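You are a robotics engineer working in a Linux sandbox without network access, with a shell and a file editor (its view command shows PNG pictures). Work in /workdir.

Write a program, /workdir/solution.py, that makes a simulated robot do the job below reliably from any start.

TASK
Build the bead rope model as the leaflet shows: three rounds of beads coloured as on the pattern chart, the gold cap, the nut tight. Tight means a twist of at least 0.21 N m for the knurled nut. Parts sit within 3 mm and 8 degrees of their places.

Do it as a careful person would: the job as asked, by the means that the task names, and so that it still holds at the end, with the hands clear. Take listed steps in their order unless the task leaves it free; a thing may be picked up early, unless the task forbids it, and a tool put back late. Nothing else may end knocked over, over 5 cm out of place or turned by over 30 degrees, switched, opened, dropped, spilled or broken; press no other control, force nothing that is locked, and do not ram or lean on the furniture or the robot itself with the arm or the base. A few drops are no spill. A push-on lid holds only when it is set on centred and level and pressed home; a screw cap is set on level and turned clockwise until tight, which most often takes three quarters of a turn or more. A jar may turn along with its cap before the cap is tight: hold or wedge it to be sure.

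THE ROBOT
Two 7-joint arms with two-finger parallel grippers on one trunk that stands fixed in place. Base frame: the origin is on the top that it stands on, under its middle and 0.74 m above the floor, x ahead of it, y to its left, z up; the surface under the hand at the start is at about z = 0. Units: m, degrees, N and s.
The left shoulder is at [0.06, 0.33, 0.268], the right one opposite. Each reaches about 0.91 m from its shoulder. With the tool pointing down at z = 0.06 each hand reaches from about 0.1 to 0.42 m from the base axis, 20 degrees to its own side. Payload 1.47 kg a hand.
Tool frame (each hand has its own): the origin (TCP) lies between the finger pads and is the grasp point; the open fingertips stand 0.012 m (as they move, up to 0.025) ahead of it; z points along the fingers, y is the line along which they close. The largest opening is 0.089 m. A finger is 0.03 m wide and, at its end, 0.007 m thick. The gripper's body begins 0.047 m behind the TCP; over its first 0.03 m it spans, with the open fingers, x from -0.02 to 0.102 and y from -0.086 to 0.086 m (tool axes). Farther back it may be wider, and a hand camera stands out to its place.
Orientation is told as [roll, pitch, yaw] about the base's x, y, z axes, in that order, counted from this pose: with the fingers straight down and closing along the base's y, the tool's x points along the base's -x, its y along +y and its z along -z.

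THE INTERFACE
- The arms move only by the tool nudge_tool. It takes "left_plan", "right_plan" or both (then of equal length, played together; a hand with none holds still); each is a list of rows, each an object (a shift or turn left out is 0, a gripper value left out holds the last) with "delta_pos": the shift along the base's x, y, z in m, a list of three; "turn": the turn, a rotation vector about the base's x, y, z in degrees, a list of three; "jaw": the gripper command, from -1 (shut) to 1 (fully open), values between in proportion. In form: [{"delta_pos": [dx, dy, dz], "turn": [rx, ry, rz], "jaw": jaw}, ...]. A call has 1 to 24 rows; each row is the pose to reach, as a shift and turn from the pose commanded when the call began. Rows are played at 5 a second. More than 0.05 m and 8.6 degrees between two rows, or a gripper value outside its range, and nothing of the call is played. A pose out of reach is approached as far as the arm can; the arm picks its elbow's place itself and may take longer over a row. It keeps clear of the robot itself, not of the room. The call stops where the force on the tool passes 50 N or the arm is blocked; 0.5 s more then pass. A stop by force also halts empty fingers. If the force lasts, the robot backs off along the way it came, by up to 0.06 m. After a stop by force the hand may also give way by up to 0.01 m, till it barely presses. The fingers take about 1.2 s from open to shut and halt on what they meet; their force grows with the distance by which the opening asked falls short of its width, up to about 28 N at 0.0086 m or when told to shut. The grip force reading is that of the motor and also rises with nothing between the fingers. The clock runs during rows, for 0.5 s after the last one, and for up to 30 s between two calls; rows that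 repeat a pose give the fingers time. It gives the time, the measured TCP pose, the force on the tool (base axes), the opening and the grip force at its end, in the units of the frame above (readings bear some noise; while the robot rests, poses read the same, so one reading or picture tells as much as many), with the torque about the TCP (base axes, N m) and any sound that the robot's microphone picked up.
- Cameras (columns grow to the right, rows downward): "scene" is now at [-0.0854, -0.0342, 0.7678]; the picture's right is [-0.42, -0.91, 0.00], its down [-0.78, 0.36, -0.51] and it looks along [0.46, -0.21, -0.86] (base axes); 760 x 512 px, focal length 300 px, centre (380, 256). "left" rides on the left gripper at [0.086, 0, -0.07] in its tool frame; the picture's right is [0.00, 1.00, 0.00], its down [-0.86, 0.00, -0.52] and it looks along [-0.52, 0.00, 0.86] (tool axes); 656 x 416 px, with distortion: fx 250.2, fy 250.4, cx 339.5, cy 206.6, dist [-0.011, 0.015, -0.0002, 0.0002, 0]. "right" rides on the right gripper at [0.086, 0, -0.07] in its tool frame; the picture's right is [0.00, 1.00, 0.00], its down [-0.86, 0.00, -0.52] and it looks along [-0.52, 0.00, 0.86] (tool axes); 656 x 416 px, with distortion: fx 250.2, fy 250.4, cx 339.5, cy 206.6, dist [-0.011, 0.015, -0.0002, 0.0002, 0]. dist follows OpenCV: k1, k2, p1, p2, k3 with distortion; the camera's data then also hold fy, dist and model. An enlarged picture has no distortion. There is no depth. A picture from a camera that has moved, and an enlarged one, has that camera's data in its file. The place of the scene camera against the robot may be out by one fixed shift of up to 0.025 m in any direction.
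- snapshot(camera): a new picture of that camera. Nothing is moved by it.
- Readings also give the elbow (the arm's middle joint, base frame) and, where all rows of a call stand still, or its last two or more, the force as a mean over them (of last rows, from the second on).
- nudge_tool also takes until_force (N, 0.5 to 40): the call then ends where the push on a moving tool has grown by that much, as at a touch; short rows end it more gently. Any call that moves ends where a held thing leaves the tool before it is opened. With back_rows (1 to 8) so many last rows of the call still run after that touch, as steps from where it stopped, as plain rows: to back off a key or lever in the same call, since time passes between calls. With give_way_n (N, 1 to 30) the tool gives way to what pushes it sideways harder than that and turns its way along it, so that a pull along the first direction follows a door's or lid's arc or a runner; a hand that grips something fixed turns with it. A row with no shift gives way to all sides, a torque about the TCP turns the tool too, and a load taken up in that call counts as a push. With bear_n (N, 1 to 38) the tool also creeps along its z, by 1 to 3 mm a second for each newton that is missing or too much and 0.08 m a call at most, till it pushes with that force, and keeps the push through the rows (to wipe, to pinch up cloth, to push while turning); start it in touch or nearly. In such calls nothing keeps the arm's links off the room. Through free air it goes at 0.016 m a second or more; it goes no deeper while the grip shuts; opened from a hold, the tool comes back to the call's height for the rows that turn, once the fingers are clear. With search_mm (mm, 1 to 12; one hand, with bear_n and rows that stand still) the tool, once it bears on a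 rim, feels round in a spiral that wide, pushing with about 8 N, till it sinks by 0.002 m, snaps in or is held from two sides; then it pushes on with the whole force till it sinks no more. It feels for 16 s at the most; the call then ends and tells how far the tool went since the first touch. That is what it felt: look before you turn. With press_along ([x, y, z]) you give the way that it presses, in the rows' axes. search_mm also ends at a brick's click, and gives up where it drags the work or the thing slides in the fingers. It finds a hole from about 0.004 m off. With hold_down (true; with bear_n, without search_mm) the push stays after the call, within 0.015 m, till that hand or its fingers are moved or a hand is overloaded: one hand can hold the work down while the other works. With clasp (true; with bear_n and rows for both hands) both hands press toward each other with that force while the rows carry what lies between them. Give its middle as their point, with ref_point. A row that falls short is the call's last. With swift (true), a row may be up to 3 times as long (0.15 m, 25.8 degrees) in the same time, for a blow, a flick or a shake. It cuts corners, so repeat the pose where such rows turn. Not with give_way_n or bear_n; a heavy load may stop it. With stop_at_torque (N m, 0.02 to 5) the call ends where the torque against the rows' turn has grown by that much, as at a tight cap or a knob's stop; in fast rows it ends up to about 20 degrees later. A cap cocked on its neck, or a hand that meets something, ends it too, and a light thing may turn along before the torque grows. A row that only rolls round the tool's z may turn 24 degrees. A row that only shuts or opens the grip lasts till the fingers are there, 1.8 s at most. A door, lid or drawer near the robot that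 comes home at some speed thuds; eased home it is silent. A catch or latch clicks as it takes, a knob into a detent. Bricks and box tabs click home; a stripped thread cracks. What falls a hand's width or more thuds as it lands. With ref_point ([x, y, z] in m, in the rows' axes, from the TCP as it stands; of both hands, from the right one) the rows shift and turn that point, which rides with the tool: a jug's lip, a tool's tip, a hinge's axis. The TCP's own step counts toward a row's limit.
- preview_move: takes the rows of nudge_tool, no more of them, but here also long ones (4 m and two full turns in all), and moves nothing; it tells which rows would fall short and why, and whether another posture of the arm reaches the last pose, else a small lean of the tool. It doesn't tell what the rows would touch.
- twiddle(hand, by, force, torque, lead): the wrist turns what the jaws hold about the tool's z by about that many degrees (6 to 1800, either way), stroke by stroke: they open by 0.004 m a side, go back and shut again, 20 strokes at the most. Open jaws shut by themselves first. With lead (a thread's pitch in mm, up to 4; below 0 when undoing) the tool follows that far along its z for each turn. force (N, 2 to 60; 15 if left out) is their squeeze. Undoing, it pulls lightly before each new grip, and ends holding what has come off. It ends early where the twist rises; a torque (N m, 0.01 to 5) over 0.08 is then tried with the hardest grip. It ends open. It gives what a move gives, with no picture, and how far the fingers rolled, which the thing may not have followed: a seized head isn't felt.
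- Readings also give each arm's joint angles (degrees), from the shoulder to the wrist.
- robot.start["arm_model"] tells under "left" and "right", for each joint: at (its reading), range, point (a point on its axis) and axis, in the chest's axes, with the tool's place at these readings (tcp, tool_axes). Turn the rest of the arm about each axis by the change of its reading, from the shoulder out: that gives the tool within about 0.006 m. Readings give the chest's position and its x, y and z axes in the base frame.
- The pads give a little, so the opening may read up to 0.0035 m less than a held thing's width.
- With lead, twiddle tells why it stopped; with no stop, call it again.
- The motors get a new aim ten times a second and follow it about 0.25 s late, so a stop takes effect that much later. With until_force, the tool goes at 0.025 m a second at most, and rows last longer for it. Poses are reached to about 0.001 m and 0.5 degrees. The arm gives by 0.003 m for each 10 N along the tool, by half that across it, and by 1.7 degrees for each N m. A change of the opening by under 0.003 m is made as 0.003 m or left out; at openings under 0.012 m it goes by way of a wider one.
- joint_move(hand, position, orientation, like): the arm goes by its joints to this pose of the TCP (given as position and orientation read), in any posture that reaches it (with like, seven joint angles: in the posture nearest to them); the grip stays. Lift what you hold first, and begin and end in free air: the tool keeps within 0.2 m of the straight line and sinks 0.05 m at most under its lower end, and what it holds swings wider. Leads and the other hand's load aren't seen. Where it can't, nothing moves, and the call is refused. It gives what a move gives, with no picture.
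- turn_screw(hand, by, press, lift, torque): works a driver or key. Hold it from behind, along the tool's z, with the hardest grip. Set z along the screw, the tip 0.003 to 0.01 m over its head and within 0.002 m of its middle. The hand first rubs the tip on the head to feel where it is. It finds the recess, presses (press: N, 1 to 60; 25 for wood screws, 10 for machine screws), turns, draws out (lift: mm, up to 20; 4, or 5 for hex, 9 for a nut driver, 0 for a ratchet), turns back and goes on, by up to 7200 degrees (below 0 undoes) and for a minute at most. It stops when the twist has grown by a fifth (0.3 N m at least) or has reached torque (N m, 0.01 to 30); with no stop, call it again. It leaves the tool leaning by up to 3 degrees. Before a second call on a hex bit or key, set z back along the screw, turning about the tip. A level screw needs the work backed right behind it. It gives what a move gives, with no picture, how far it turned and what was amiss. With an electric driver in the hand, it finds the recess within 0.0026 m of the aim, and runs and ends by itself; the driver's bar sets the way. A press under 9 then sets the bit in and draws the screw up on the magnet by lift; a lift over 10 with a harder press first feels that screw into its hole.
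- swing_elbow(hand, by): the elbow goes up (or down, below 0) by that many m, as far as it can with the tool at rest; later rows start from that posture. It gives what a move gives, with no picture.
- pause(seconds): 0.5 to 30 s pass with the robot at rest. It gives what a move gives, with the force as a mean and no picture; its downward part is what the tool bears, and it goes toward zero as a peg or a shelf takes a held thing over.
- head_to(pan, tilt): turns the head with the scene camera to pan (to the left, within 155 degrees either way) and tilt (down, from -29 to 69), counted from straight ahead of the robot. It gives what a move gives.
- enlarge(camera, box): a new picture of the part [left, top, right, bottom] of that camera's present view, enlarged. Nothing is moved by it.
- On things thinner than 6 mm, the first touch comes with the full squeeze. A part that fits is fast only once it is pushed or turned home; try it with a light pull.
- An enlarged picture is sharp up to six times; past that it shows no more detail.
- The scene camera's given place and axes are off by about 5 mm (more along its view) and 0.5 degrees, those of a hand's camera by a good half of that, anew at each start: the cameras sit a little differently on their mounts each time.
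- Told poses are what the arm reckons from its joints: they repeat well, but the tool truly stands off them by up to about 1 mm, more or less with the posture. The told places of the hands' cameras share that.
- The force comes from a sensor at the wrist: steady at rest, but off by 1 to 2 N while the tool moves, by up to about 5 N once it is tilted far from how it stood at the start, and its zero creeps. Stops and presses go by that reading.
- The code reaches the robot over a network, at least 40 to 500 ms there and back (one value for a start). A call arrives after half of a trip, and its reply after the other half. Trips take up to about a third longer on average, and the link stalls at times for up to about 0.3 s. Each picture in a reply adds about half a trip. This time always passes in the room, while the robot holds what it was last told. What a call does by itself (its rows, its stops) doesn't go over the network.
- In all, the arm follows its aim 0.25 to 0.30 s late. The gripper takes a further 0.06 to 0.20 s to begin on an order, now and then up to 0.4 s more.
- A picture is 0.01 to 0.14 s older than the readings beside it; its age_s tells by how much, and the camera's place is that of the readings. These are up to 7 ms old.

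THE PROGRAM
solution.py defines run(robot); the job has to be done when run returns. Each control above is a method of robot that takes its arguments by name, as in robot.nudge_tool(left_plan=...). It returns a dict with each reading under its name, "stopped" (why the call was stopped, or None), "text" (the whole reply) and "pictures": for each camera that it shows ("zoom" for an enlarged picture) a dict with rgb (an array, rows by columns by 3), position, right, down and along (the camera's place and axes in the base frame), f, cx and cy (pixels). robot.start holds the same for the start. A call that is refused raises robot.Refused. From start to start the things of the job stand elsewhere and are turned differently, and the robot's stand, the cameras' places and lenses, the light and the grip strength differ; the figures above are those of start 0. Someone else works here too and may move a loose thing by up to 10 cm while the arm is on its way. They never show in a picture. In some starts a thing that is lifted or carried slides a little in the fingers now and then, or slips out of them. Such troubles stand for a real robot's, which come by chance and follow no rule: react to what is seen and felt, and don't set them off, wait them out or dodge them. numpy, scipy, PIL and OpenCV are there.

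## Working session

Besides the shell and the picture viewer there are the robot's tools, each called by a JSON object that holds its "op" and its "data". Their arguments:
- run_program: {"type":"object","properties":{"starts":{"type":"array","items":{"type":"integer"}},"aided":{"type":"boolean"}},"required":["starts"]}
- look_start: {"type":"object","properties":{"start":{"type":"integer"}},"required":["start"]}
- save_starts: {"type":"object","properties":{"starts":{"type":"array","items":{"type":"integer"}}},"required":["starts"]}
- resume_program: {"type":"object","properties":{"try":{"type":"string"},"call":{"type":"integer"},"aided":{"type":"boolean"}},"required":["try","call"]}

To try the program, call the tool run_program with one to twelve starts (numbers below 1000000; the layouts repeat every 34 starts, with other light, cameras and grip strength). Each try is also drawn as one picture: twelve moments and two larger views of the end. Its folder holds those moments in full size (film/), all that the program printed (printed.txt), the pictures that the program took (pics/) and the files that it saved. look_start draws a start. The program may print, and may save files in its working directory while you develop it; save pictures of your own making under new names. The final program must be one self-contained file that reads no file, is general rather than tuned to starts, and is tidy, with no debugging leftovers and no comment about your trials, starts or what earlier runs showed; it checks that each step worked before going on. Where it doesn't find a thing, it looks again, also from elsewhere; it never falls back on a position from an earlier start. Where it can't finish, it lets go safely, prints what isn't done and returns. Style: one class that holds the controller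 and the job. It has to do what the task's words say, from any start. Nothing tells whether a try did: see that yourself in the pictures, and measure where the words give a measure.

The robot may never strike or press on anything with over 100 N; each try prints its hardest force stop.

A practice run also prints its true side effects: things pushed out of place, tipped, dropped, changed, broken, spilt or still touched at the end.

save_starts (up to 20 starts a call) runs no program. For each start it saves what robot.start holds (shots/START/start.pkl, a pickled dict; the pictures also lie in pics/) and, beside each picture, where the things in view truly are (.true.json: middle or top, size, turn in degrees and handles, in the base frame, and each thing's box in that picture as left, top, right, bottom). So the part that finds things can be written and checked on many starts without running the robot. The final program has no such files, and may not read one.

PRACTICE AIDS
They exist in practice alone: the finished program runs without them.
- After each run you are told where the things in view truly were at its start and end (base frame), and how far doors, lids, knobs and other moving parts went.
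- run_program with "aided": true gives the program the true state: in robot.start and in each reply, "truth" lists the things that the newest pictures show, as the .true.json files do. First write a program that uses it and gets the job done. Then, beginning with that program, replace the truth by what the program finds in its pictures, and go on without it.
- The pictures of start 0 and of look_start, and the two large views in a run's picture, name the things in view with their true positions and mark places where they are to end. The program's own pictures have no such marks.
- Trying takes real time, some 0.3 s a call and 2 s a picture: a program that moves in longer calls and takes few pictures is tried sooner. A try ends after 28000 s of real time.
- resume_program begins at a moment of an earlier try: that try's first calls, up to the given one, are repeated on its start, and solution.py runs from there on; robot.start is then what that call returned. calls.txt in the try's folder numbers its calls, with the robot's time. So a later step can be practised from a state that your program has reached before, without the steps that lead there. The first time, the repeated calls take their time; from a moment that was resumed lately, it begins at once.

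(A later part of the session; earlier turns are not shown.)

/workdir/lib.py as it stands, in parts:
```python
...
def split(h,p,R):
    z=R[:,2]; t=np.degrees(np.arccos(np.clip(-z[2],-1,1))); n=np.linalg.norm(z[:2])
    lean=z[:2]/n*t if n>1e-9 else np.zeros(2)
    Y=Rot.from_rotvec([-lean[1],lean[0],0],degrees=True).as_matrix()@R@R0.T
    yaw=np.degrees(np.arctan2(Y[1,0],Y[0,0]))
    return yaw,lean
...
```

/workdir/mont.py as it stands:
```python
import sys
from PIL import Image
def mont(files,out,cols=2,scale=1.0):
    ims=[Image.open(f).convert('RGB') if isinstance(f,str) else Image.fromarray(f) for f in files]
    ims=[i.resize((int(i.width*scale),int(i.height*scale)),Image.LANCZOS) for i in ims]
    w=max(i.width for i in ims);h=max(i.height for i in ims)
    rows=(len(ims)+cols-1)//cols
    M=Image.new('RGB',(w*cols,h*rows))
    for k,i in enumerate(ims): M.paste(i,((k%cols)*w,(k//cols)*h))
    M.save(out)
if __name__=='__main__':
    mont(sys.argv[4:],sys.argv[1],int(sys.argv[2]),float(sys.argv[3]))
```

{"op": "run_program", "data": {"starts": [0,3,4,8,10,13,14,15,17,19], "aided": true}}

```text
start 0: the program ran to its end; ended at 42 s after 31 calls; force stops 0; side effects: none; picture: runs/007_start0/film.png
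truly, at the start (base frame, m): pin stand middle [0.485, -0.253, 0.068], turned 133.0 degrees; pink model bead middle [0.567, -0.359, 0.011], turned 110.0 degrees; yellow model bead middle [0.594, -0.566, 0.011], turned -127.0 degrees; teal model bead middle [0.651, -0.453, 0.011], turned 54.0 degrees; pink model bead middle [0.403, -0.163, 0.011], turned 133.0 degrees; yellow model bead middle [0.206, -0.226, 0.011], turned 107.0 degrees; teal model bead middle [0.816, -0.461, 0.011], turned -133.0 degrees; teal model bead middle [0.592, -0.204, 0.011], turned -47.0 degrees; pink model bead middle [0.538, -0.506, 0.011], turned 1.0 degrees; yellow model bead middle [0.155, -0.257, 0.011], turned -147.0 degrees; teal model bead middle [0.363, -0.439, 0.011], turned -64.0 degrees; pink model bead middle [0.27, -0.355, 0.011], turned -63.0 degrees; yellow model bead middle [0.386, -0.548, 0.011], turned 101.0 degrees; yellow model bead middle [0.7, -0.295, 0.011], turned 128.0 degrees; teal model bead middle [0.287, -0.248, 0.011], turned 174.0 degrees; pink model bead middle [0.65, -0.386, 0.011], turned -137.0 degrees
truly, at the end (base frame, m): pin stand middle [0.485, -0.253, 0.068], turned 133.0 degrees; pink model bead middle [0.567, -0.359, 0.011], turned 110.0 degrees; yellow model bead middle [0.594, -0.566, 0.011], turned -127.0 degrees; teal model bead middle [0.651, -0.453, 0.011], turned 54.0 degrees; pink model bead middle [0.403, -0.163, 0.011], turned 133.0 degrees; yellow model bead middle [0.206, -0.226, 0.011], turned 107.0 degrees; teal model bead middle [0.816, -0.461, 0.011], turned -133.0 degrees; teal model bead middle [0.592, -0.204, 0.011], turned -47.0 degrees; pink model bead middle [0.538, -0.506, 0.011], turned 1.0 degrees; yellow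 model bead middle [0.155, -0.257, 0.011], turned -147.0 degrees; teal model bead middle [0.363, -0.439, 0.011], turned -64.0 degrees; pink model bead middle [0.27, -0.355, 0.011], turned -63.0 degrees; yellow model bead middle [0.386, -0.548, 0.011], turned 101.0 degrees; yellow model bead middle [0.7, -0.295, 0.011], turned 128.0 degrees; teal model bead middle [0.287, -0.248, 0.011], turned 174.0 degrees; pink model bead middle [0.65, -0.386, 0.011], turned -137.0 degrees

start 3: the program ran to its end; ended at 50 s after 31 calls; force stops 0; side effects: none; picture: runs/007_start3/film.png
truly, at the start (base frame, m): pin stand middle [0.391, -0.193, 0.068], turned -130.0 degrees; pink model bead middle [0.536, -0.608, 0.011], turned 179.0 degrees; yellow model bead middle [0.344, -0.311, 0.011], turned -127.0 degrees; teal model bead middle [0.467, -0.464, 0.011], turned -17.0 degrees; pink model bead middle [0.214, -0.154, 0.011], turned 135.0 degrees; yellow model bead middle [0.168, -0.223, 0.011], turned 157.0 degrees; teal model bead middle [0.497, -0.293, 0.011], turned -131.0 degrees; teal model bead middle [0.384, -0.572, 0.011], turned 64.0 degrees; pink model bead middle [0.647, -0.491, 0.011], turned -167.0 degrees; yellow model bead middle [0.435, -0.321, 0.011], turned -172.0 degrees; teal model bead middle [0.193, -0.339, 0.011], turned 119.0 degrees; pink model bead middle [0.271, -0.098, 0.011], turned 20.0 degrees; yellow model bead middle [0.477, -0.382, 0.011], turned -143.0 degrees; yellow model bead middle [0.396, -0.432, 0.011], turned 160.0 degrees; teal model bead middle [0.206, 0.024, 0.011], turned -131.0 degrees; pink model bead middle [0.555, -0.453, 0.011], turned 66.0 degrees
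truly, at the end (base frame, m): pin stand middle [0.391, -0.193, 0.068], turned -130.0 degrees; yellow model bead middle [0.344, -0.311, 0.011], turned -127.0 degrees; teal model bead middle [0.467, -0.464, 0.011], turned -17.0 degrees; pink model bead middle [0.214, -0.154, 0.011], turned 135.0 degrees; yellow model bead middle [0.168, -0.223, 0.011], turned 157.0 degrees; teal model bead middle [0.497, -0.293, 0.011], turned -131.0 degrees; teal model bead middle [0.384, -0.572, 0.011], turned 64.0 degrees; pink model bead middle [0.647, -0.491, 0.011], turned -167.0 degrees; yellow model bead middle [0.435, -0.321, 0.011], turned -172.0 degrees; pink model bead middle [0.271, -0.098, 0.011], turned 20.0 degrees; yellow model bead middle [0.477, -0.382, 0.011], turned -143.0 degrees; yellow model bead middle [0.396, -0.432, 0.011], turned 160.0 degrees; teal model bead middle [0.206, 0.024, 0.011], turned -131.0 degrees; pink model bead middle [0.555, -0.453, 0.011], turned 66.0 degrees; yellow model bead middle [0.079, -0.075, 0.011], turned 76.0 degrees; teal model bead middle [0.14, -0.104, 0.011], turned 168.0 degrees

start 4: the program ran to its end; ended at 38 s after 31 calls; force stops 0; side effects: none; picture: runs/007_start4/film.png
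truly, at the start (base frame, m): pin stand middle [0.476, -0.298, 0.068], turned -140.0 degrees; pink model bead middle [0.593, -0.512, 0.011], turned 163.0 degrees; yellow model bead middle [0.392, -0.378, 0.011], turned -152.0 degrees; teal model bead middle [0.652, -0.396, 0.011], turned 48.0 degrees; yellow model bead middle [0.314, -0.405, 0.011], turned -88.0 degrees; teal model bead middle [0.316, -0.482, 0.011], turned 66.0 degrees; teal model bead middle [0.503, -0.636, 0.011], turned -103.0 degrees; pink model bead middle [0.297, -0.295, 0.011], turned -135.0 degrees; yellow model bead middle [0.215, 0.075, 0.011], turned -161.0 degrees; teal model bead middle [0.24, 0.021, 0.011], turned 74.0 degrees; pink model bead middle [0.079, 0.05, 0.011], turned 56.0 degrees; yellow model bead middle [0.553, -0.578, 0.011], turned 91.0 degrees; yellow model bead middle [0.616, -0.314, 0.011], turned -103.0 degrees; teal model bead middle [0.519, -0.463, 0.011], turned -160.0 degrees; pink model bead middle [0.595, -0.23, 0.011], turned -178.0 degrees; yellow model bead middle [0.368, -0.13, 0.011], turned 76.0 degrees
truly, at the end (base frame, m): pin stand middle [0.476, -0.298, 0.068], turned -140.0 degrees; pink model bead middle [0.593, -0.512, 0.011], turned 163.0 degrees; yellow model bead middle [0.392, -0.378, 0.011], turned -152.0 degrees; teal model bead middle [0.652, -0.396, 0.011], turned 48.0 degrees; pink model bead middle [0.025, -0.195, 0.011], turned 1.0 degrees; yellow model bead middle [0.314, -0.405, 0.011], turned -88.0 degrees; teal model bead middle [0.316, -0.482, 0.011], turned 66.0 degrees; teal model bead middle [0.503, -0.636, 0.011], turned -103.0 degrees; pink model bead middle [0.297, -0.295, 0.011], turned -135.0 degrees; yellow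 model bead middle [0.215, 0.075, 0.011], turned -161.0 degrees; teal model bead middle [0.24, 0.021, 0.011], turned 74.0 degrees; pink model bead middle [0.079, 0.05, 0.011], turned 56.0 degrees; yellow model bead middle [0.553, -0.578, 0.011], turned 91.0 degrees; yellow model bead middle [0.616, -0.314, 0.011], turned -103.0 degrees; teal model bead middle [0.519, -0.463, 0.011], turned -160.0 degrees; pink model bead middle [0.595, -0.23, 0.011], turned -178.0 degrees

start 8: the program ran to its end; ended at 43 s after 31 calls; force stops 0; side effects: none; picture: runs/007_start8/film.png
truly, at the start (base frame, m): pin stand middle [0.522, -0.187, 0.068], turned -128.0 degrees; pink model bead middle [0.827, -0.347, 0.011], turned 50.0 degrees; yellow model bead middle [0.605, -0.596, 0.011], turned 117.0 degrees; teal model bead middle [0.712, -0.398, 0.011], turned -97.0 degrees; pink model bead middle [0.25, -0.326, 0.011], turned 47.0 degrees; yellow model bead middle [0.165, -0.02, 0.011], turned 31.0 degrees; teal model bead middle [0.677, -0.321, 0.011], turned 136.0 degrees; teal model bead middle [0.743, -0.348, 0.011], turned 136.0 degrees; pink model bead middle [0.348, -0.387, 0.011], turned -68.0 degrees; yellow model bead middle [0.192, -0.1, 0.011], turned -53.0 degrees; teal model bead middle [0.492, -0.384, 0.011], turned 18.0 degrees; pink model bead middle [0.418, -0.32, 0.011], turned -135.0 degrees; yellow model bead middle [0.678, -0.59, 0.011], turned 108.0 degrees; yellow model bead middle [0.676, -0.448, 0.011], turned 105.0 degrees; teal model bead middle [0.271, -0.17, 0.011], turned -120.0 degrees; pink model bead middle [0.414, -0.006, 0.011], turned 102.0 degrees
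truly, at the end (base frame, m): pin stand middle [0.522, -0.187, 0.068], turned -128.0 degrees; pink model bead middle [0.827, -0.347, 0.011], turned 50.0 degrees; yellow model bead middle [0.605, -0.596, 0.011], turned 117.0 degrees; teal model bead middle [0.712, -0.398, 0.011], turned -97.0 degrees; pink model bead middle [0.25, -0.326, 0.011], turned 47.0 degrees; yellow model bead middle [0.165, -0.02, 0.011], turned 31.0 degrees; teal model bead middle [0.677, -0.321, 0.011], turned 136.0 degrees; teal model bead middle [0.743, -0.348, 0.011], turned 136.0 degrees; pink model bead middle [0.348, -0.387, 0.011], turned -68.0 degrees; yellow model bead middle [0.192, -0.1, 0.011], turned -53.0 degrees; teal model bead middle [0.492, -0.384, 0.011], turned 18.0 degrees; pink model bead middle [0.418, -0.32, 0.011], turned -135.0 degrees; yellow model bead middle [0.678, -0.59, 0.011], turned 108.0 degrees; yellow model bead middle [0.676, -0.448, 0.011], turned 105.0 degrees; teal model bead middle [0.271, -0.17, 0.011], turned -120.0 degrees; pink model bead middle [0.414, -0.006, 0.011], turned 102.0 degrees

start 10: the program ran to its end; ended at 40 s after 31 calls; force stops 0; side effects: none; picture: runs/007_start10/film.png
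truly, at the start (base frame, m): pin stand middle [0.388, -0.226, 0.068], turned -44.0 degrees; pink model bead middle [0.514, -0.651, 0.011], turned 92.0 degrees; yellow model bead middle [0.552, -0.225, 0.011], turned 70.0 degrees; teal model bead middle [0.772, -0.509, 0.011], turned 159.0 degrees; pink model bead middle [0.307, -0.008, 0.011], turned -21.0 degrees; yellow model bead middle [0.429, -0.077, 0.011], turned 117.0 degrees; teal model bead middle [0.429, -0.439, 0.011], turned -166.0 degrees; teal model bead middle [0.529, -0.477, 0.011], turned -124.0 degrees; pink model bead middle [0.454, -0.36, 0.011], turned 37.0 degrees; yellow model bead middle [0.173, -0.365, 0.011], turned 163.0 degrees; teal model bead middle [0.197, -0.059, 0.011], turned 82.0 degrees; pink model bead middle [0.3, -0.37, 0.011], turned -86.0 degrees; yellow model bead middle [0.541, -0.582, 0.011], turned -169.0 degrees; yellow model bead middle [0.287, -0.303, 0.011], turned -17.0 degrees; teal model bead middle [0.234, 0.038, 0.011], turned -85.0 degrees; pink model bead middle [0.373, -0.606, 0.011], turned -85.0 degrees
truly, at the end (base frame, m): pin stand middle [0.388, -0.226, 0.068], turned -44.0 degrees; yellow model bead middle [0.552, -0.225, 0.011], turned 70.0 degrees; teal model bead middle [0.772, -0.509, 0.011], turned 159.0 degrees; pink model bead middle [0.307, -0.008, 0.011], turned -21.0 degrees; yellow model bead middle [0.429, -0.077, 0.011], turned 117.0 degrees; teal model bead middle [0.429, -0.439, 0.011], turned -166.0 degrees; teal model bead middle [0.529, -0.477, 0.011], turned -124.0 degrees; pink model bead middle [0.454, -0.36, 0.011], turned 37.0 degrees; teal model bead middle [0.197, -0.059, 0.011], turned 82.0 degrees; pink model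 bead middle [0.3, -0.37, 0.011], turned -86.0 degrees; yellow model bead middle [0.287, -0.303, 0.011], turned -17.0 degrees; teal model bead middle [0.234, 0.038, 0.011], turned -85.0 degrees; pink model bead middle [0.373, -0.606, 0.011], turned -85.0 degrees; yellow model bead middle [0.133, -0.239, 0.011], turned 132.0 degrees; pink model bead middle [0.475, -0.503, 0.011], turned 44.0 degrees; gold end cap middle [0.269, -0.121, 0.017], turned 44.0 degrees

start 13: the program ran to its end; ended at 35 s after 31 calls; force stops 0; side effects: none; picture: runs/007_start13/film.png
truly, at the start (base frame, m): pin stand middle [0.358, -0.162, 0.068], turned 35.0 degrees; pink model bead middle [0.406, -0.327, 0.011], turned 111.0 degrees; yellow model bead middle [0.208, -0.268, 0.011], turned 36.0 degrees; teal model bead middle [0.508, -0.334, 0.011], turned 19.0 degrees; pink model bead middle [0.152, 0.009, 0.011], turned -56.0 degrees; yellow model bead middle [0.099, -0.156, 0.011], turned -45.0 degrees; teal model bead middle [0.618, -0.408, 0.011], turned -112.0 degrees; teal model bead middle [0.5, -0.405, 0.011], turned -53.0 degrees; pink model bead middle [0.561, -0.179, 0.011], turned -26.0 degrees; yellow model bead middle [0.384, -0.012, 0.011], turned 7.0 degrees; teal model bead middle [0.179, -0.166, 0.011], turned 124.0 degrees; pink model bead middle [0.422, -0.446, 0.011], turned -3.0 degrees; yellow model bead middle [0.487, -0.206, 0.011], turned 37.0 degrees; yellow model bead middle [0.561, -0.5, 0.011], turned -154.0 degrees; teal model bead middle [0.252, 0.132, 0.011], turned -126.0 degrees; pink model bead middle [0.123, -0.099, 0.011], turned -102.0 degrees
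truly, at the end (base frame, m): pin stand middle [0.358, -0.162, 0.068], turned 35.0 degrees; pink model bead middle [0.406, -0.327, 0.011], turned 111.0 degrees; yellow model bead middle [0.208, -0.268, 0.011], turned 36.0 degrees; teal model bead middle [0.508, -0.334, 0.011], turned 19.0 degrees; pink model bead middle [0.152, 0.009, 0.011], turned -56.0 degrees; yellow model bead middle [0.099, -0.156, 0.011], turned -45.0 degrees; teal model bead middle [0.618, -0.408, 0.011], turned -112.0 degrees; teal model bead middle [0.5, -0.405, 0.011], turned -53.0 degrees; pink model bead middle [0.561, -0.179, 0.011], turned -26.0 degrees; yellow model bead middle [0.384, -0.012, 0.011], turned 7.0 degrees; teal model bead middle [0.179, -0.166, 0.011], turned 124.0 degrees; pink model bead middle [0.422, -0.446, 0.011], turned -3.0 degrees; yellow model bead middle [0.487, -0.206, 0.011], turned 37.0 degrees; yellow model bead middle [0.561, -0.5, 0.011], turned -154.0 degrees; teal model bead middle [0.252, 0.132, 0.011], turned -126.0 degrees; pink model bead middle [0.123, -0.099, 0.011], turned -102.0 degrees

start 14: the program ran to its end; ended at 40 s after 31 calls; force stops 0; side effects: none; picture: runs/007_start14/film.png
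truly, at the start (base frame, m): pin stand middle [0.479, -0.205, 0.068], turned -35.0 degrees; pink model bead middle [0.404, -0.335, 0.011], turned 32.0 degrees; yellow model bead middle [0.659, -0.607, 0.011], turned -66.0 degrees; teal model bead middle [0.581, -0.38, 0.011], turned 121.0 degrees; pink model bead middle [0.059, -0.112, 0.011], turned 176.0 degrees; yellow model bead middle [0.44, -0.036, 0.011], turned -58.0 degrees; teal model bead middle [0.724, -0.52, 0.011], turned -25.0 degrees; teal model bead middle [0.625, -0.251, 0.011], turned -3.0 degrees; pink model bead middle [0.332, -0.268, 0.011], turned 168.0 degrees; yellow model bead middle [0.139, -0.064, 0.011], turned 170.0 degrees; teal model bead middle [0.17, 0.003, 0.011], turned -162.0 degrees; pink model bead middle [0.239, -0.094, 0.011], turned 21.0 degrees; yellow model bead middle [0.27, -0.152, 0.011], turned 146.0 degrees; yellow model bead middle [0.54, -0.48, 0.011], turned -30.0 degrees; teal model bead middle [0.259, -0.328, 0.011], turned -37.0 degrees; pink model bead middle [0.467, -0.384, 0.011], turned 65.0 degrees
truly, at the end (base frame, m): pin stand middle [0.479, -0.205, 0.068], turned -35.0 degrees; pink model bead middle [0.404, -0.335, 0.011], turned 32.0 degrees; yellow model bead middle [0.659, -0.607, 0.011], turned -66.0 degrees; teal model bead middle [0.581, -0.38, 0.011], turned 121.0 degrees; pink model bead middle [0.059, -0.112, 0.011], turned 176.0 degrees; yellow model bead middle [0.44, -0.036, 0.011], turned -58.0 degrees; teal model bead middle [0.724, -0.52, 0.011], turned -25.0 degrees; teal model bead middle [0.625, -0.251, 0.011], turned -3.0 degrees; pink model bead middle [0.332, -0.268, 0.011], turned 168.0 degrees; yellow model bead middle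 [0.139, -0.064, 0.011], turned 170.0 degrees; teal model bead middle [0.17, 0.003, 0.011], turned -162.0 degrees; pink model bead middle [0.239, -0.094, 0.011], turned 21.0 degrees; yellow model bead middle [0.27, -0.152, 0.011], turned 146.0 degrees; yellow model bead middle [0.54, -0.48, 0.011], turned -30.0 degrees; teal model bead middle [0.259, -0.328, 0.011], turned -37.0 degrees; pink model bead middle [0.467, -0.384, 0.011], turned 65.0 degrees

start 15: the program ran to its end; ended at 36 s after 31 calls; force stops 0; side effects: none; picture: runs/007_start15/film.png
truly, at the start (base frame, m): pin stand middle [0.485, -0.145, 0.068], turned -44.0 degrees; pink model bead middle [0.595, -0.501, 0.011], turned 122.0 degrees; yellow model bead middle [0.516, -0.453, 0.011], turned 165.0 degrees; teal model bead middle [0.636, -0.229, 0.011], turned 40.0 degrees; pink model bead middle [0.267, -0.1, 0.011], turned 133.0 degrees; yellow model bead middle [0.291, -0.155, 0.011], turned 63.0 degrees; teal model bead middle [0.516, -0.532, 0.011], turned 113.0 degrees; teal model bead middle [0.357, -0.116, 0.011], turned -65.0 degrees; pink model bead middle [0.464, -0.497, 0.011], turned 22.0 degrees; yellow model bead middle [0.057, -0.118, 0.011], turned 145.0 degrees; teal model bead middle [0.216, -0.007, 0.011], turned 70.0 degrees; pink model bead middle [0.272, 0.061, 0.011], turned -28.0 degrees; yellow model bead middle [0.513, -0.348, 0.011], turned 53.0 degrees; yellow model bead middle [0.327, -0.44, 0.011], turned -165.0 degrees; teal model bead middle [0.44, -0.252, 0.011], turned 20.0 degrees; pink model bead middle [0.357, -0.257, 0.011], turned -38.0 degrees
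truly, at the end (base frame, m): pin stand middle [0.485, -0.145, 0.068], turned -44.0 degrees; pink model bead middle [0.595, -0.501, 0.011], turned 122.0 degrees; yellow model bead middle [0.516, -0.453, 0.011], turned 165.0 degrees; teal model bead middle [0.636, -0.229, 0.011], turned 40.0 degrees; pink model bead middle [0.267, -0.1, 0.011], turned 133.0 degrees; yellow model bead middle [0.291, -0.155, 0.011], turned 63.0 degrees; teal model bead middle [0.516, -0.532, 0.011], turned 113.0 degrees; teal model bead middle [0.357, -0.116, 0.011], turned -65.0 degrees; pink model bead middle [0.464, -0.497, 0.011], turned 22.0 degrees; yellow model bead middle [0.057, -0.118, 0.011], turned 145.0 degrees; teal model bead middle [0.216, -0.007, 0.011], turned 70.0 degrees; pink model bead middle [0.272, 0.061, 0.011], turned -28.0 degrees; yellow model bead middle [0.513, -0.348, 0.011], turned 53.0 degrees; yellow model bead middle [0.327, -0.44, 0.011], turned -165.0 degrees; teal model bead middle [0.44, -0.252, 0.011], turned 20.0 degrees; pink model bead middle [0.357, -0.257, 0.011], turned -38.0 degrees

start 17: the program ran to its end; ended at 49 s after 31 calls; force stops 0; side effects: none; picture: runs/007_start17/film.png
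truly, at the start (base frame, m): pin stand middle [0.517, -0.187, 0.068], turned 55.0 degrees; pink model bead middle [0.39, -0.258, 0.011], turned 65.0 degrees; yellow model bead middle [0.593, -0.437, 0.011], turned -55.0 degrees; teal model bead middle [0.735, -0.539, 0.011], turned -36.0 degrees; pink model bead middle [0.235, -0.292, 0.011], turned -5.0 degrees; yellow model bead middle [0.434, -0.091, 0.011], turned 164.0 degrees; teal model bead middle [0.638, -0.358, 0.011], turned 81.0 degrees; teal model bead middle [0.517, -0.581, 0.011], turned -133.0 degrees; pink model bead middle [0.402, -0.374, 0.011], turned 91.0 degrees; yellow model bead middle [0.139, -0.004, 0.011], turned 104.0 degrees; teal model bead middle [0.158, -0.33, 0.011], turned 30.0 degrees; pink model bead middle [0.168, -0.184, 0.011], turned 142.0 degrees; yellow model bead middle [0.462, -0.404, 0.011], turned -79.0 degrees; yellow model bead middle [0.629, -0.495, 0.011], turned 121.0 degrees; teal model bead middle [0.205, -0.141, 0.011], turned -69.0 degrees; pink model bead middle [0.311, -0.156, 0.011], turned 2.0 degrees
truly, at the end (base frame, m): pin stand middle [0.517, -0.187, 0.068], turned 55.0 degrees; pink model bead middle [0.39, -0.258, 0.011], turned 65.0 degrees; yellow model bead middle [0.593, -0.437, 0.011], turned -55.0 degrees; teal model bead middle [0.735, -0.539, 0.011], turned -36.0 degrees; pink model bead middle [0.235, -0.292, 0.011], turned -5.0 degrees; yellow model bead middle [0.434, -0.091, 0.011], turned 164.0 degrees; teal model bead middle [0.638, -0.358, 0.011], turned 81.0 degrees; teal model bead middle [0.517, -0.581, 0.011], turned -133.0 degrees; pink model bead middle [0.402, -0.374, 0.011], turned 91.0 degrees; yellow model bead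 middle [0.139, -0.004, 0.011], turned 104.0 degrees; teal model bead middle [0.158, -0.33, 0.011], turned 30.0 degrees; pink model bead middle [0.168, -0.184, 0.011], turned 142.0 degrees; yellow model bead middle [0.462, -0.404, 0.011], turned -79.0 degrees; yellow model bead middle [0.629, -0.495, 0.011], turned 121.0 degrees; teal model bead middle [0.205, -0.141, 0.011], turned -69.0 degrees; pink model bead middle [0.311, -0.156, 0.011], turned 2.0 degrees

start 19: the program ran to its end; ended at 45 s after 31 calls; force stops 0; side effects: none; picture: runs/007_start19/film.png
truly, at the start (base frame, m): pin stand middle [0.404, -0.062, 0.068], turned -50.0 degrees; pink model bead middle [0.455, -0.17, 0.011], turned -97.0 degrees; yellow model bead middle [0.396, -0.546, 0.011], turned -66.0 degrees; teal model bead middle [0.535, -0.554, 0.011], turned 60.0 degrees; pink model bead middle [0.06, -0.23, 0.011], turned -49.0 degrees; yellow model bead middle [0.245, 0.0, 0.011], turned -128.0 degrees; teal model bead middle [0.304, -0.227, 0.011], turned -93.0 degrees; teal model bead middle [0.561, -0.303, 0.011], turned 114.0 degrees; pink model bead middle [0.478, -0.401, 0.011], turned -47.0 degrees; yellow model bead middle [0.255, -0.079, 0.011], turned 94.0 degrees; teal model bead middle [0.427, -0.319, 0.011], turned 163.0 degrees; pink model bead middle [0.138, -0.165, 0.011], turned -123.0 degrees; yellow model bead middle [0.482, -0.237, 0.011], turned -41.0 degrees; yellow model bead middle [0.27, -0.282, 0.011], turned 113.0 degrees; teal model bead middle [0.33, -0.161, 0.011], turned -146.0 degrees; pink model bead middle [0.575, -0.418, 0.011], turned 138.0 degrees
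truly, at the end (base frame, m): pin stand middle [0.404, -0.062, 0.068], turned -50.0 degrees; pink model bead middle [0.455, -0.17, 0.011], turned -97.0 degrees; teal model bead middle [0.535, -0.554, 0.011], turned 60.0 degrees; pink model bead middle [0.06, -0.23, 0.011], turned -49.0 degrees; yellow model bead middle [0.245, 0.0, 0.011], turned -128.0 degrees; teal model bead middle [0.304, -0.227, 0.011], turned -93.0 degrees; teal model bead middle [0.561, -0.303, 0.011], turned 114.0 degrees; pink model bead middle [0.478, -0.401, 0.011], turned -47.0 degrees; yellow model bead middle [0.255, -0.079, 0.011], turned 94.0 degrees; teal model bead middle [0.427, -0.319, 0.011], turned 163.0 degrees; pink model bead middle [0.138, -0.165, 0.011], turned -123.0 degrees; yellow model bead middle [0.482, -0.237, 0.011], turned -41.0 degrees; yellow model bead middle [0.27, -0.282, 0.011], turned 113.0 degrees; teal model bead middle [0.33, -0.161, 0.011], turned -146.0 degrees; pink model bead middle [0.575, -0.418, 0.011], turned 138.0 degrees; yellow model bead middle [0.196, -0.142, 0.011], turned -137.0 degrees
```

```bash
cd /workdir; ls runs; cat > ld.py <<'EOF'
import pickle,glob
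def load(run):
    d=glob.glob('runs/%03d_*'%run)[0]
    return [pickle.load(open(f,'rb')) for f in sorted(glob.glob(d+'/p*.pkl'))]
EOF
python3 -c "
from ld import *; from mont import mont
ims=[]
for r in (8,16): 
    P=load(r); ims+=[p[0]['rgb'] for p in P[:8]]
mont(ims,'v/a.png',4,0.65)
"
```

```text
002_start1
003_start1
004_start1
005_start1
006_start17
007_start0
007_start10
007_start13
007_start14
007_start15
007_start17
007_start19
007_start3
007_start4
007_start8Traceback (most recent call last):
  File "<string>", line 5, in <module>
    P=load(r); ims+=[p[0]['rgb'] for p in P[:8]]
  File "/workdir/ld.py", line 3, in load
    d=glob.glob('runs/%03d_*'%run)[0]
      ~~~~~~~~~~~~~~~~~~~~~~~~~~~~^^^
IndexError: list index out of range
```

View /workdir/v/a.png

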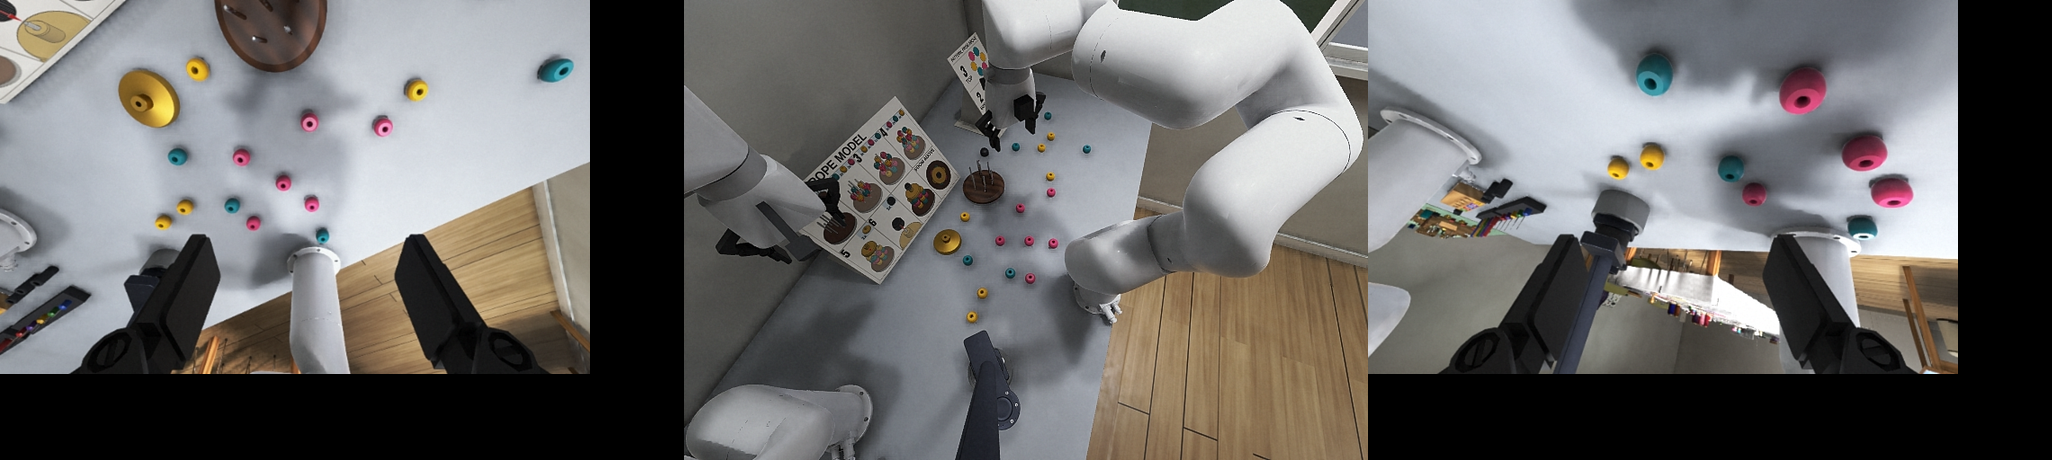

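```bash
cd /workdir; cat > ld.py <<'EOF'
import pickle,glob
def load(run,start):
    d='runs/%03d_start%d'%(run,start)
    return [pickle.load(open(f,'rb')) for f in sorted(glob.glob(d+'/p*.pkl'))]
EOF
python3 -c "
from ld import *; from mont import mont
ims=[]
for s in (3,19): 
    P=load(7,s); ims+=[p[0]['rgb'] for p in P[:8]]
mont(ims,'v/a.png',4,0.62)
"
```

```text
(no output)
```

View /workdir/v/a.png

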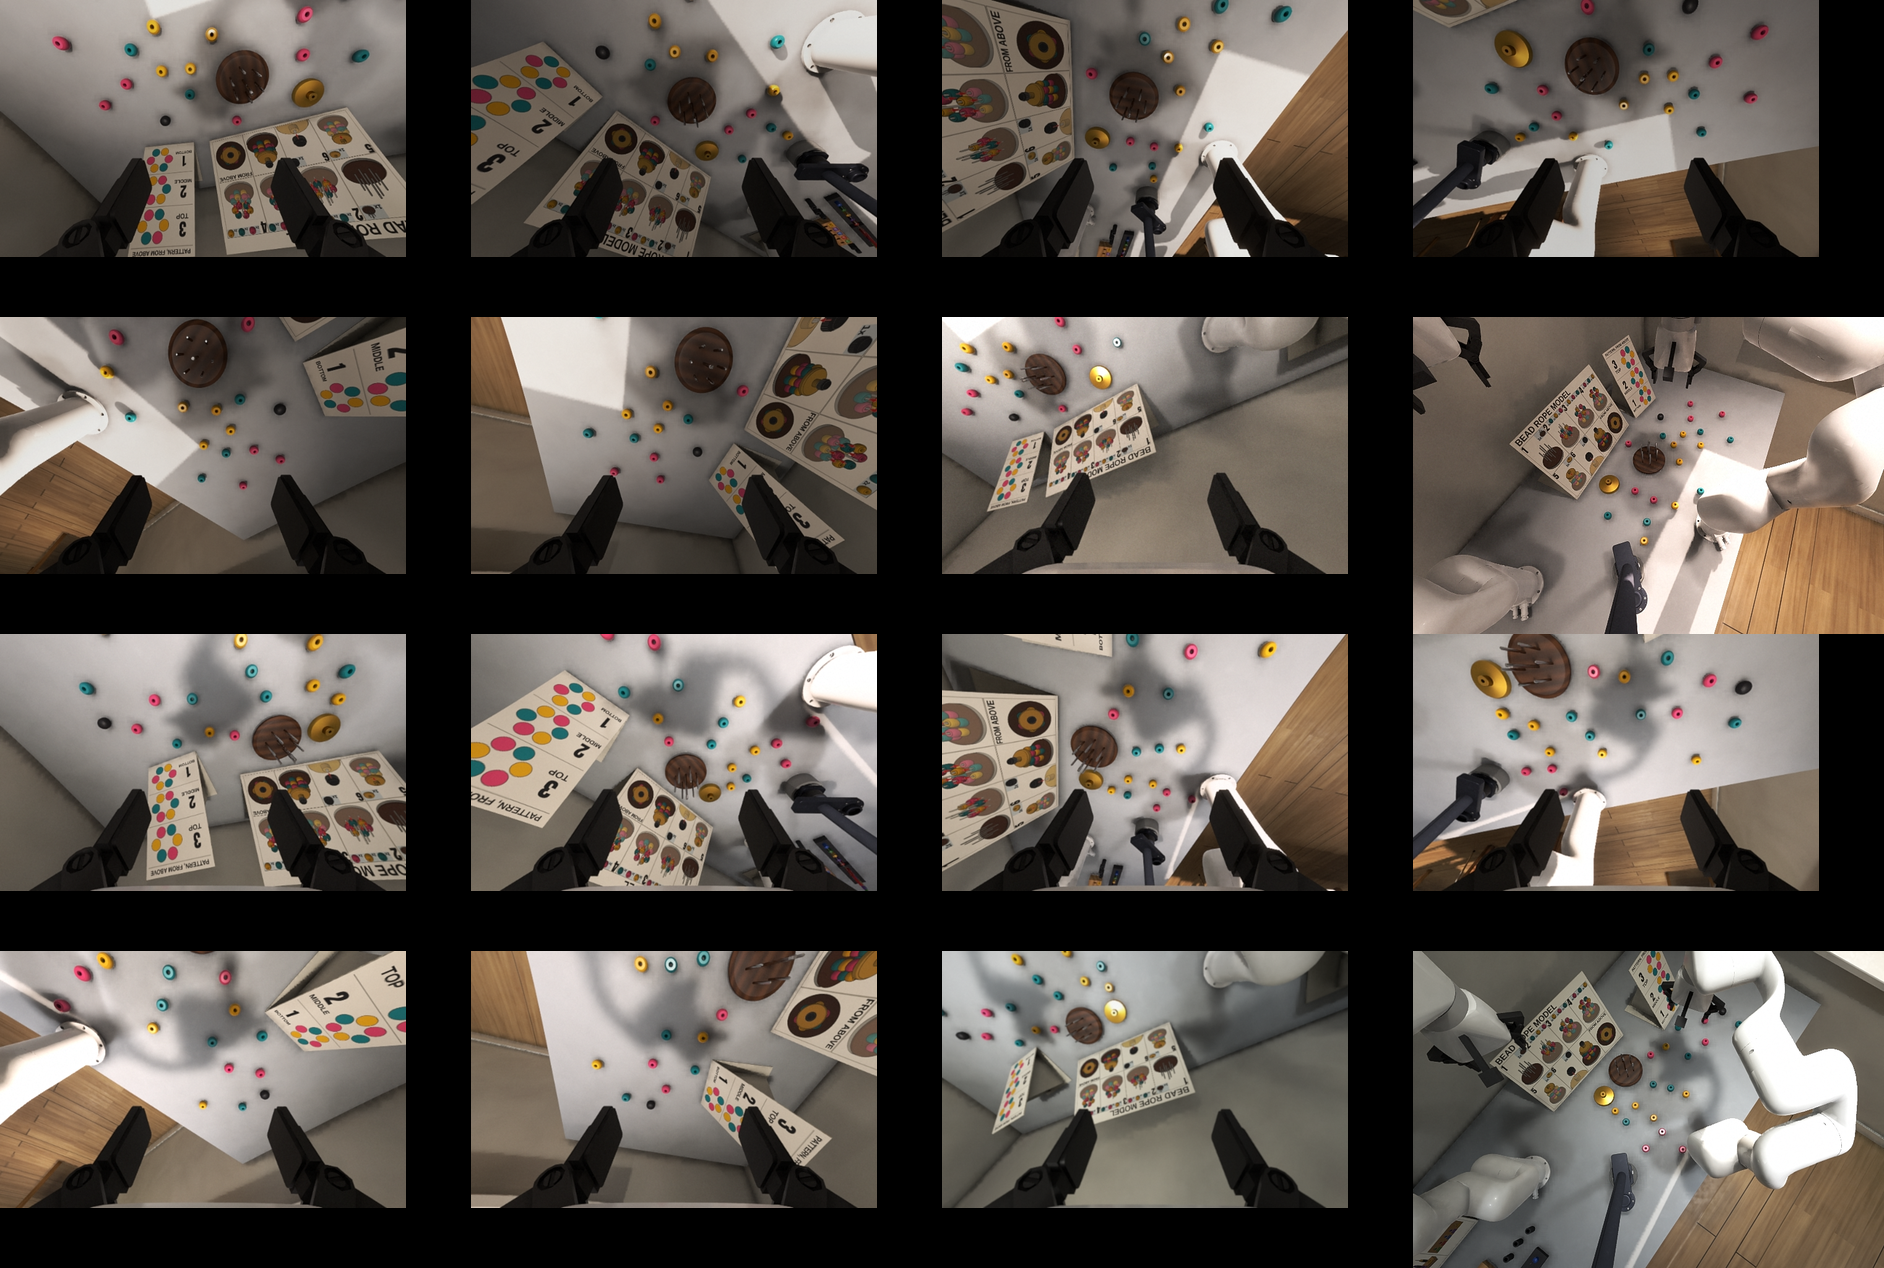

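```bash
cd /workdir; cat > m5.py <<'EOF'
from ld import *
import numpy as np,cv2
from scipy.optimize import least_squares,minimize
from mont import mont
P=[p[0] for p in load(7,3)]
def proj(p,X):
    M=np.array([p['right'],p['down'],p['along']]).T
    v=(X-p['position'])@M; n=v[...,:2]/v[...,2:]
    if 'dist' in p:
        r2=np.minimum((n**2).sum(-1,keepdims=True),4); n=n*(1+p['dist'][0]*r2+p['dist'][1]*r2*r2)
    return np.array([p['cx'],p['cy']])+p['f']*n
def pt(x,u,v):
    a,t=x[2],x[3]
    e=np.array([np.cos(a),np.sin(a),0]); n=np.array([-np.sin(a),np.cos(a),0])
    return np.r_[x[:2],0]+np.multiply.outer(u,e)+np.multiply.outer(v,n*np.cos(t)+np.array([0,0,np.sin(t)]))
L={0:{'BR':(209,137),'BL':(349,108)},6:{'BR':(1051,428),'BL':(1137,384),'TL':(1156,452),'TR':(1047,497)},1:{'BR':(615,112),'BL':(714,176),'TR':(525,223)}}
K={0:{'BL':(194,142),'BR':(145,143)},6:{'BL':(1045,432),'BR':(1012,433),'TL':(1027,505),'TR':(988,511)},1:{'BL':(602,98),'BR':(567,43)}}
ims=[]
for O,x0 in((L,[0.4,0,-0.8,1,0.4,0.3]),(K,[0.6,-0.2,-1,1,0.15,0.3])):
    def res(x):
        r=[]
        for i,o in O.items():
            for k,q in o.items():
                r+=list(proj(P[i],pt(x,x[4]*(0.5 if k[1]=='R' else -0.5),x[5]*(k[0]=='T')))-(np.array(q)-[471*(i%4),317*(i//4)])/0.62)
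        return r
    s=least_squares(res,x0); x=s.x; print(x.round(4),np.degrees(x[2:4]),np.abs(s.fun).max())
    v,u=np.meshgrid(np.arange(0.4,-0.02,-0.001),np.arange(-0.25,0.25,0.001),indexing='ij')
    for i in (0,1,6):
        U=proj(P[i],pt(x,u,v)).astype('f4'); ims.append(cv2.remap(P[i]['rgb'],U[...,0],U[...,1],1))
mont(ims,'v/a.png',3,1)
EOF
python3 m5.py
```

```text
[ 0.4566 -0.0209 -0.7544  1.0538  0.4239  0.3064] [-43.22564644  60.38008761] 5.9941386499529585
[ 0.675  -0.2736 -1.1615  0.9162  0.1484  0.308 ] [-66.5513204   52.49210156] 8.973629191335618
```

View /workdir/v/a.png

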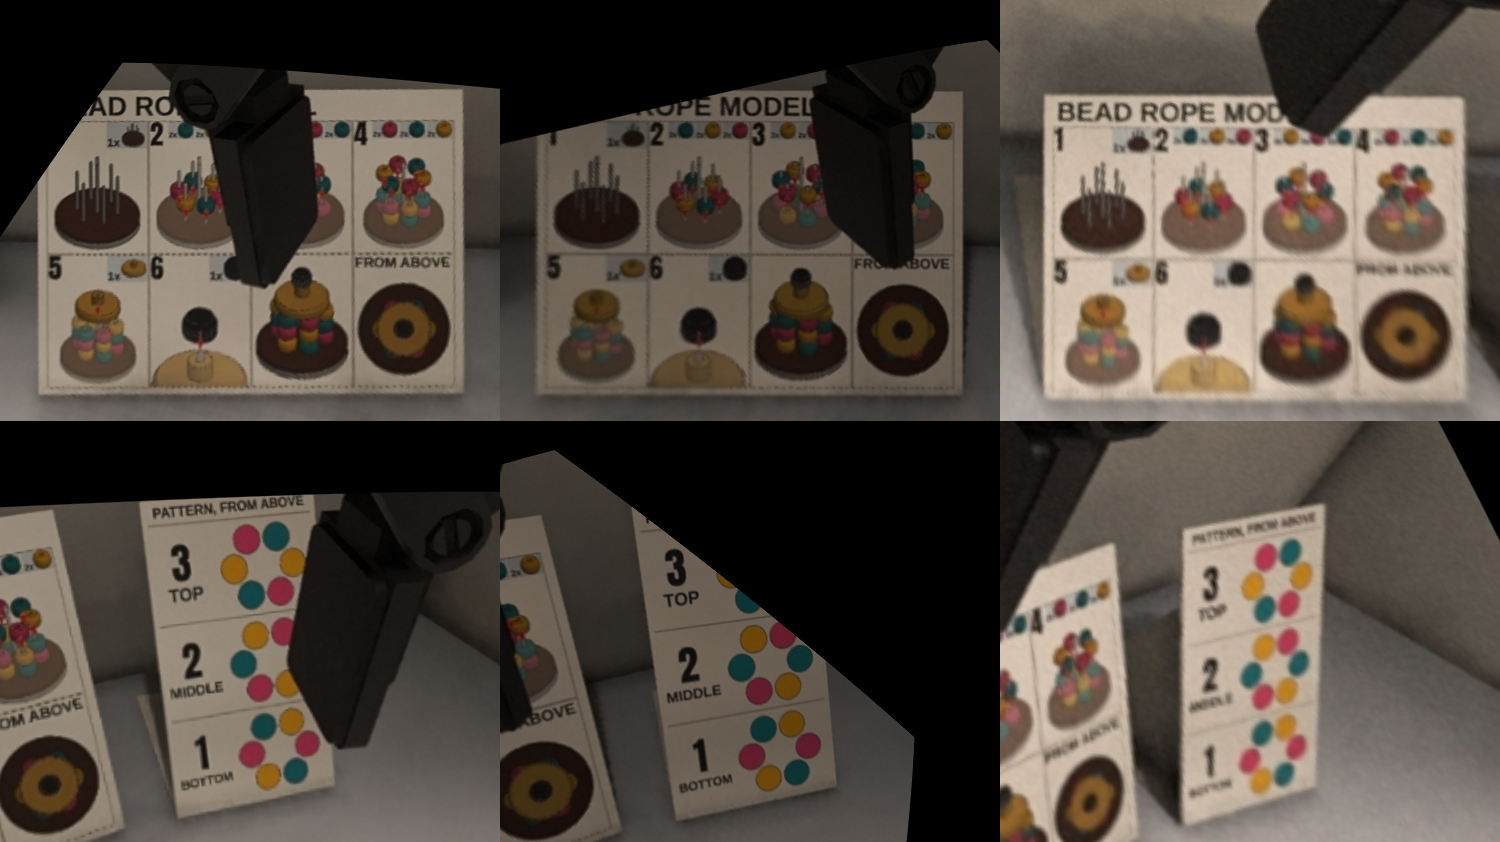

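```bash
cd /workdir; cat > m6.py <<'EOF'
exec(open('m5.py').read().split('L={')[0])
x0=np.array([0.675,-0.2736,-1.1615,0.9162])
def q(u,v,c): return pt(x0,(u-500*c)*0.001-0.25,0.4-(v-420)*0.001)
obs={0:[(2,2,246,539),(2,1,275,536),(2,0,292,562),(2,5,280,591),(2,4,251,595),(2,3,234,569),(1,2,255,635),(1,3,243,664),(1,4,259,687),(0,2,263,726),(0,1,291,720),(0,0,307,744),(0,5,295,771),(0,4,268,776),(0,3,252,754)],
1:[(1,2,753,638),(1,0,800,658),(1,5,788,685),(1,4,759,690),(1,3,741,667),(0,2,763,728),(0,1,791,723),(0,0,808,745),(0,5,796,772),(0,4,768,778),(0,3,752,756)],
2:[(2,2,1266,556),(2,1,1290,552),(2,0,1301,575),(2,5,1289,603),(2,4,1265,608),(2,3,1253,585),(1,2,1264,647),(1,1,1287,641),(1,0,1297,663),(1,5,1286,690),(1,4,1263,696),(1,3,1252,674),(0,2,1262,734),(0,1,1284,727),(0,0,1295,747),(0,5,1284,774),(0,4,1261,780),(0,3,1250,760)]}
cor={0:[(-1,0,178,818),(1,0,334,785)],1:[(-1,0,676,821),(1,0,836,786)],2:[(-1,0,1181,824),(1,0,1316,788),(-1,1,1183,528),(1,1,1326,504)]}
def res(x):
    r=[]
    for c,i in enumerate((0,1,6)):
        for row,k,u,v in obs[c]:
            a=k*np.pi/3
            r+=list(proj(P[i],pt(x,x[6]+x[9]*np.cos(a),x[7]+row*x[8]+x[9]*np.sin(a)))-proj(P[i],q(u,v,c)))
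        for a,b,u,v in cor[c]: r+=list(proj(P[i],pt(x,a*x[4]/2,b*x[5]))-proj(P[i],q(u,v,c)))
    return r
s=least_squares(res,np.r_[x0,0.15,0.3,0.03,0.05,0.09,0.03]); x=s.x; print(x.round(4),np.degrees(x[2:4]),np.abs(s.fun).max())
v,u=np.meshgrid(np.arange(0.34,-0.02,-0.001),np.arange(-0.1,0.1,0.001),indexing='ij'); ims=[]
for i in (0,1,5,6,7):
    U=proj(P[i],pt(x,u,v)).astype('f4'); ims.append(cv2.remap(P[i]['rgb'],U[...,0],U[...,1],1))
mont(ims,'v/a.png',5,1)
EOF
python3 m6.py
```

```text
[ 0.6953 -0.2766 -0.9172  1.0614  0.1714  0.3001  0.0275  0.0536  0.0923
  0.0303] [-52.55380129  60.81611814] 3.044588238309302
```

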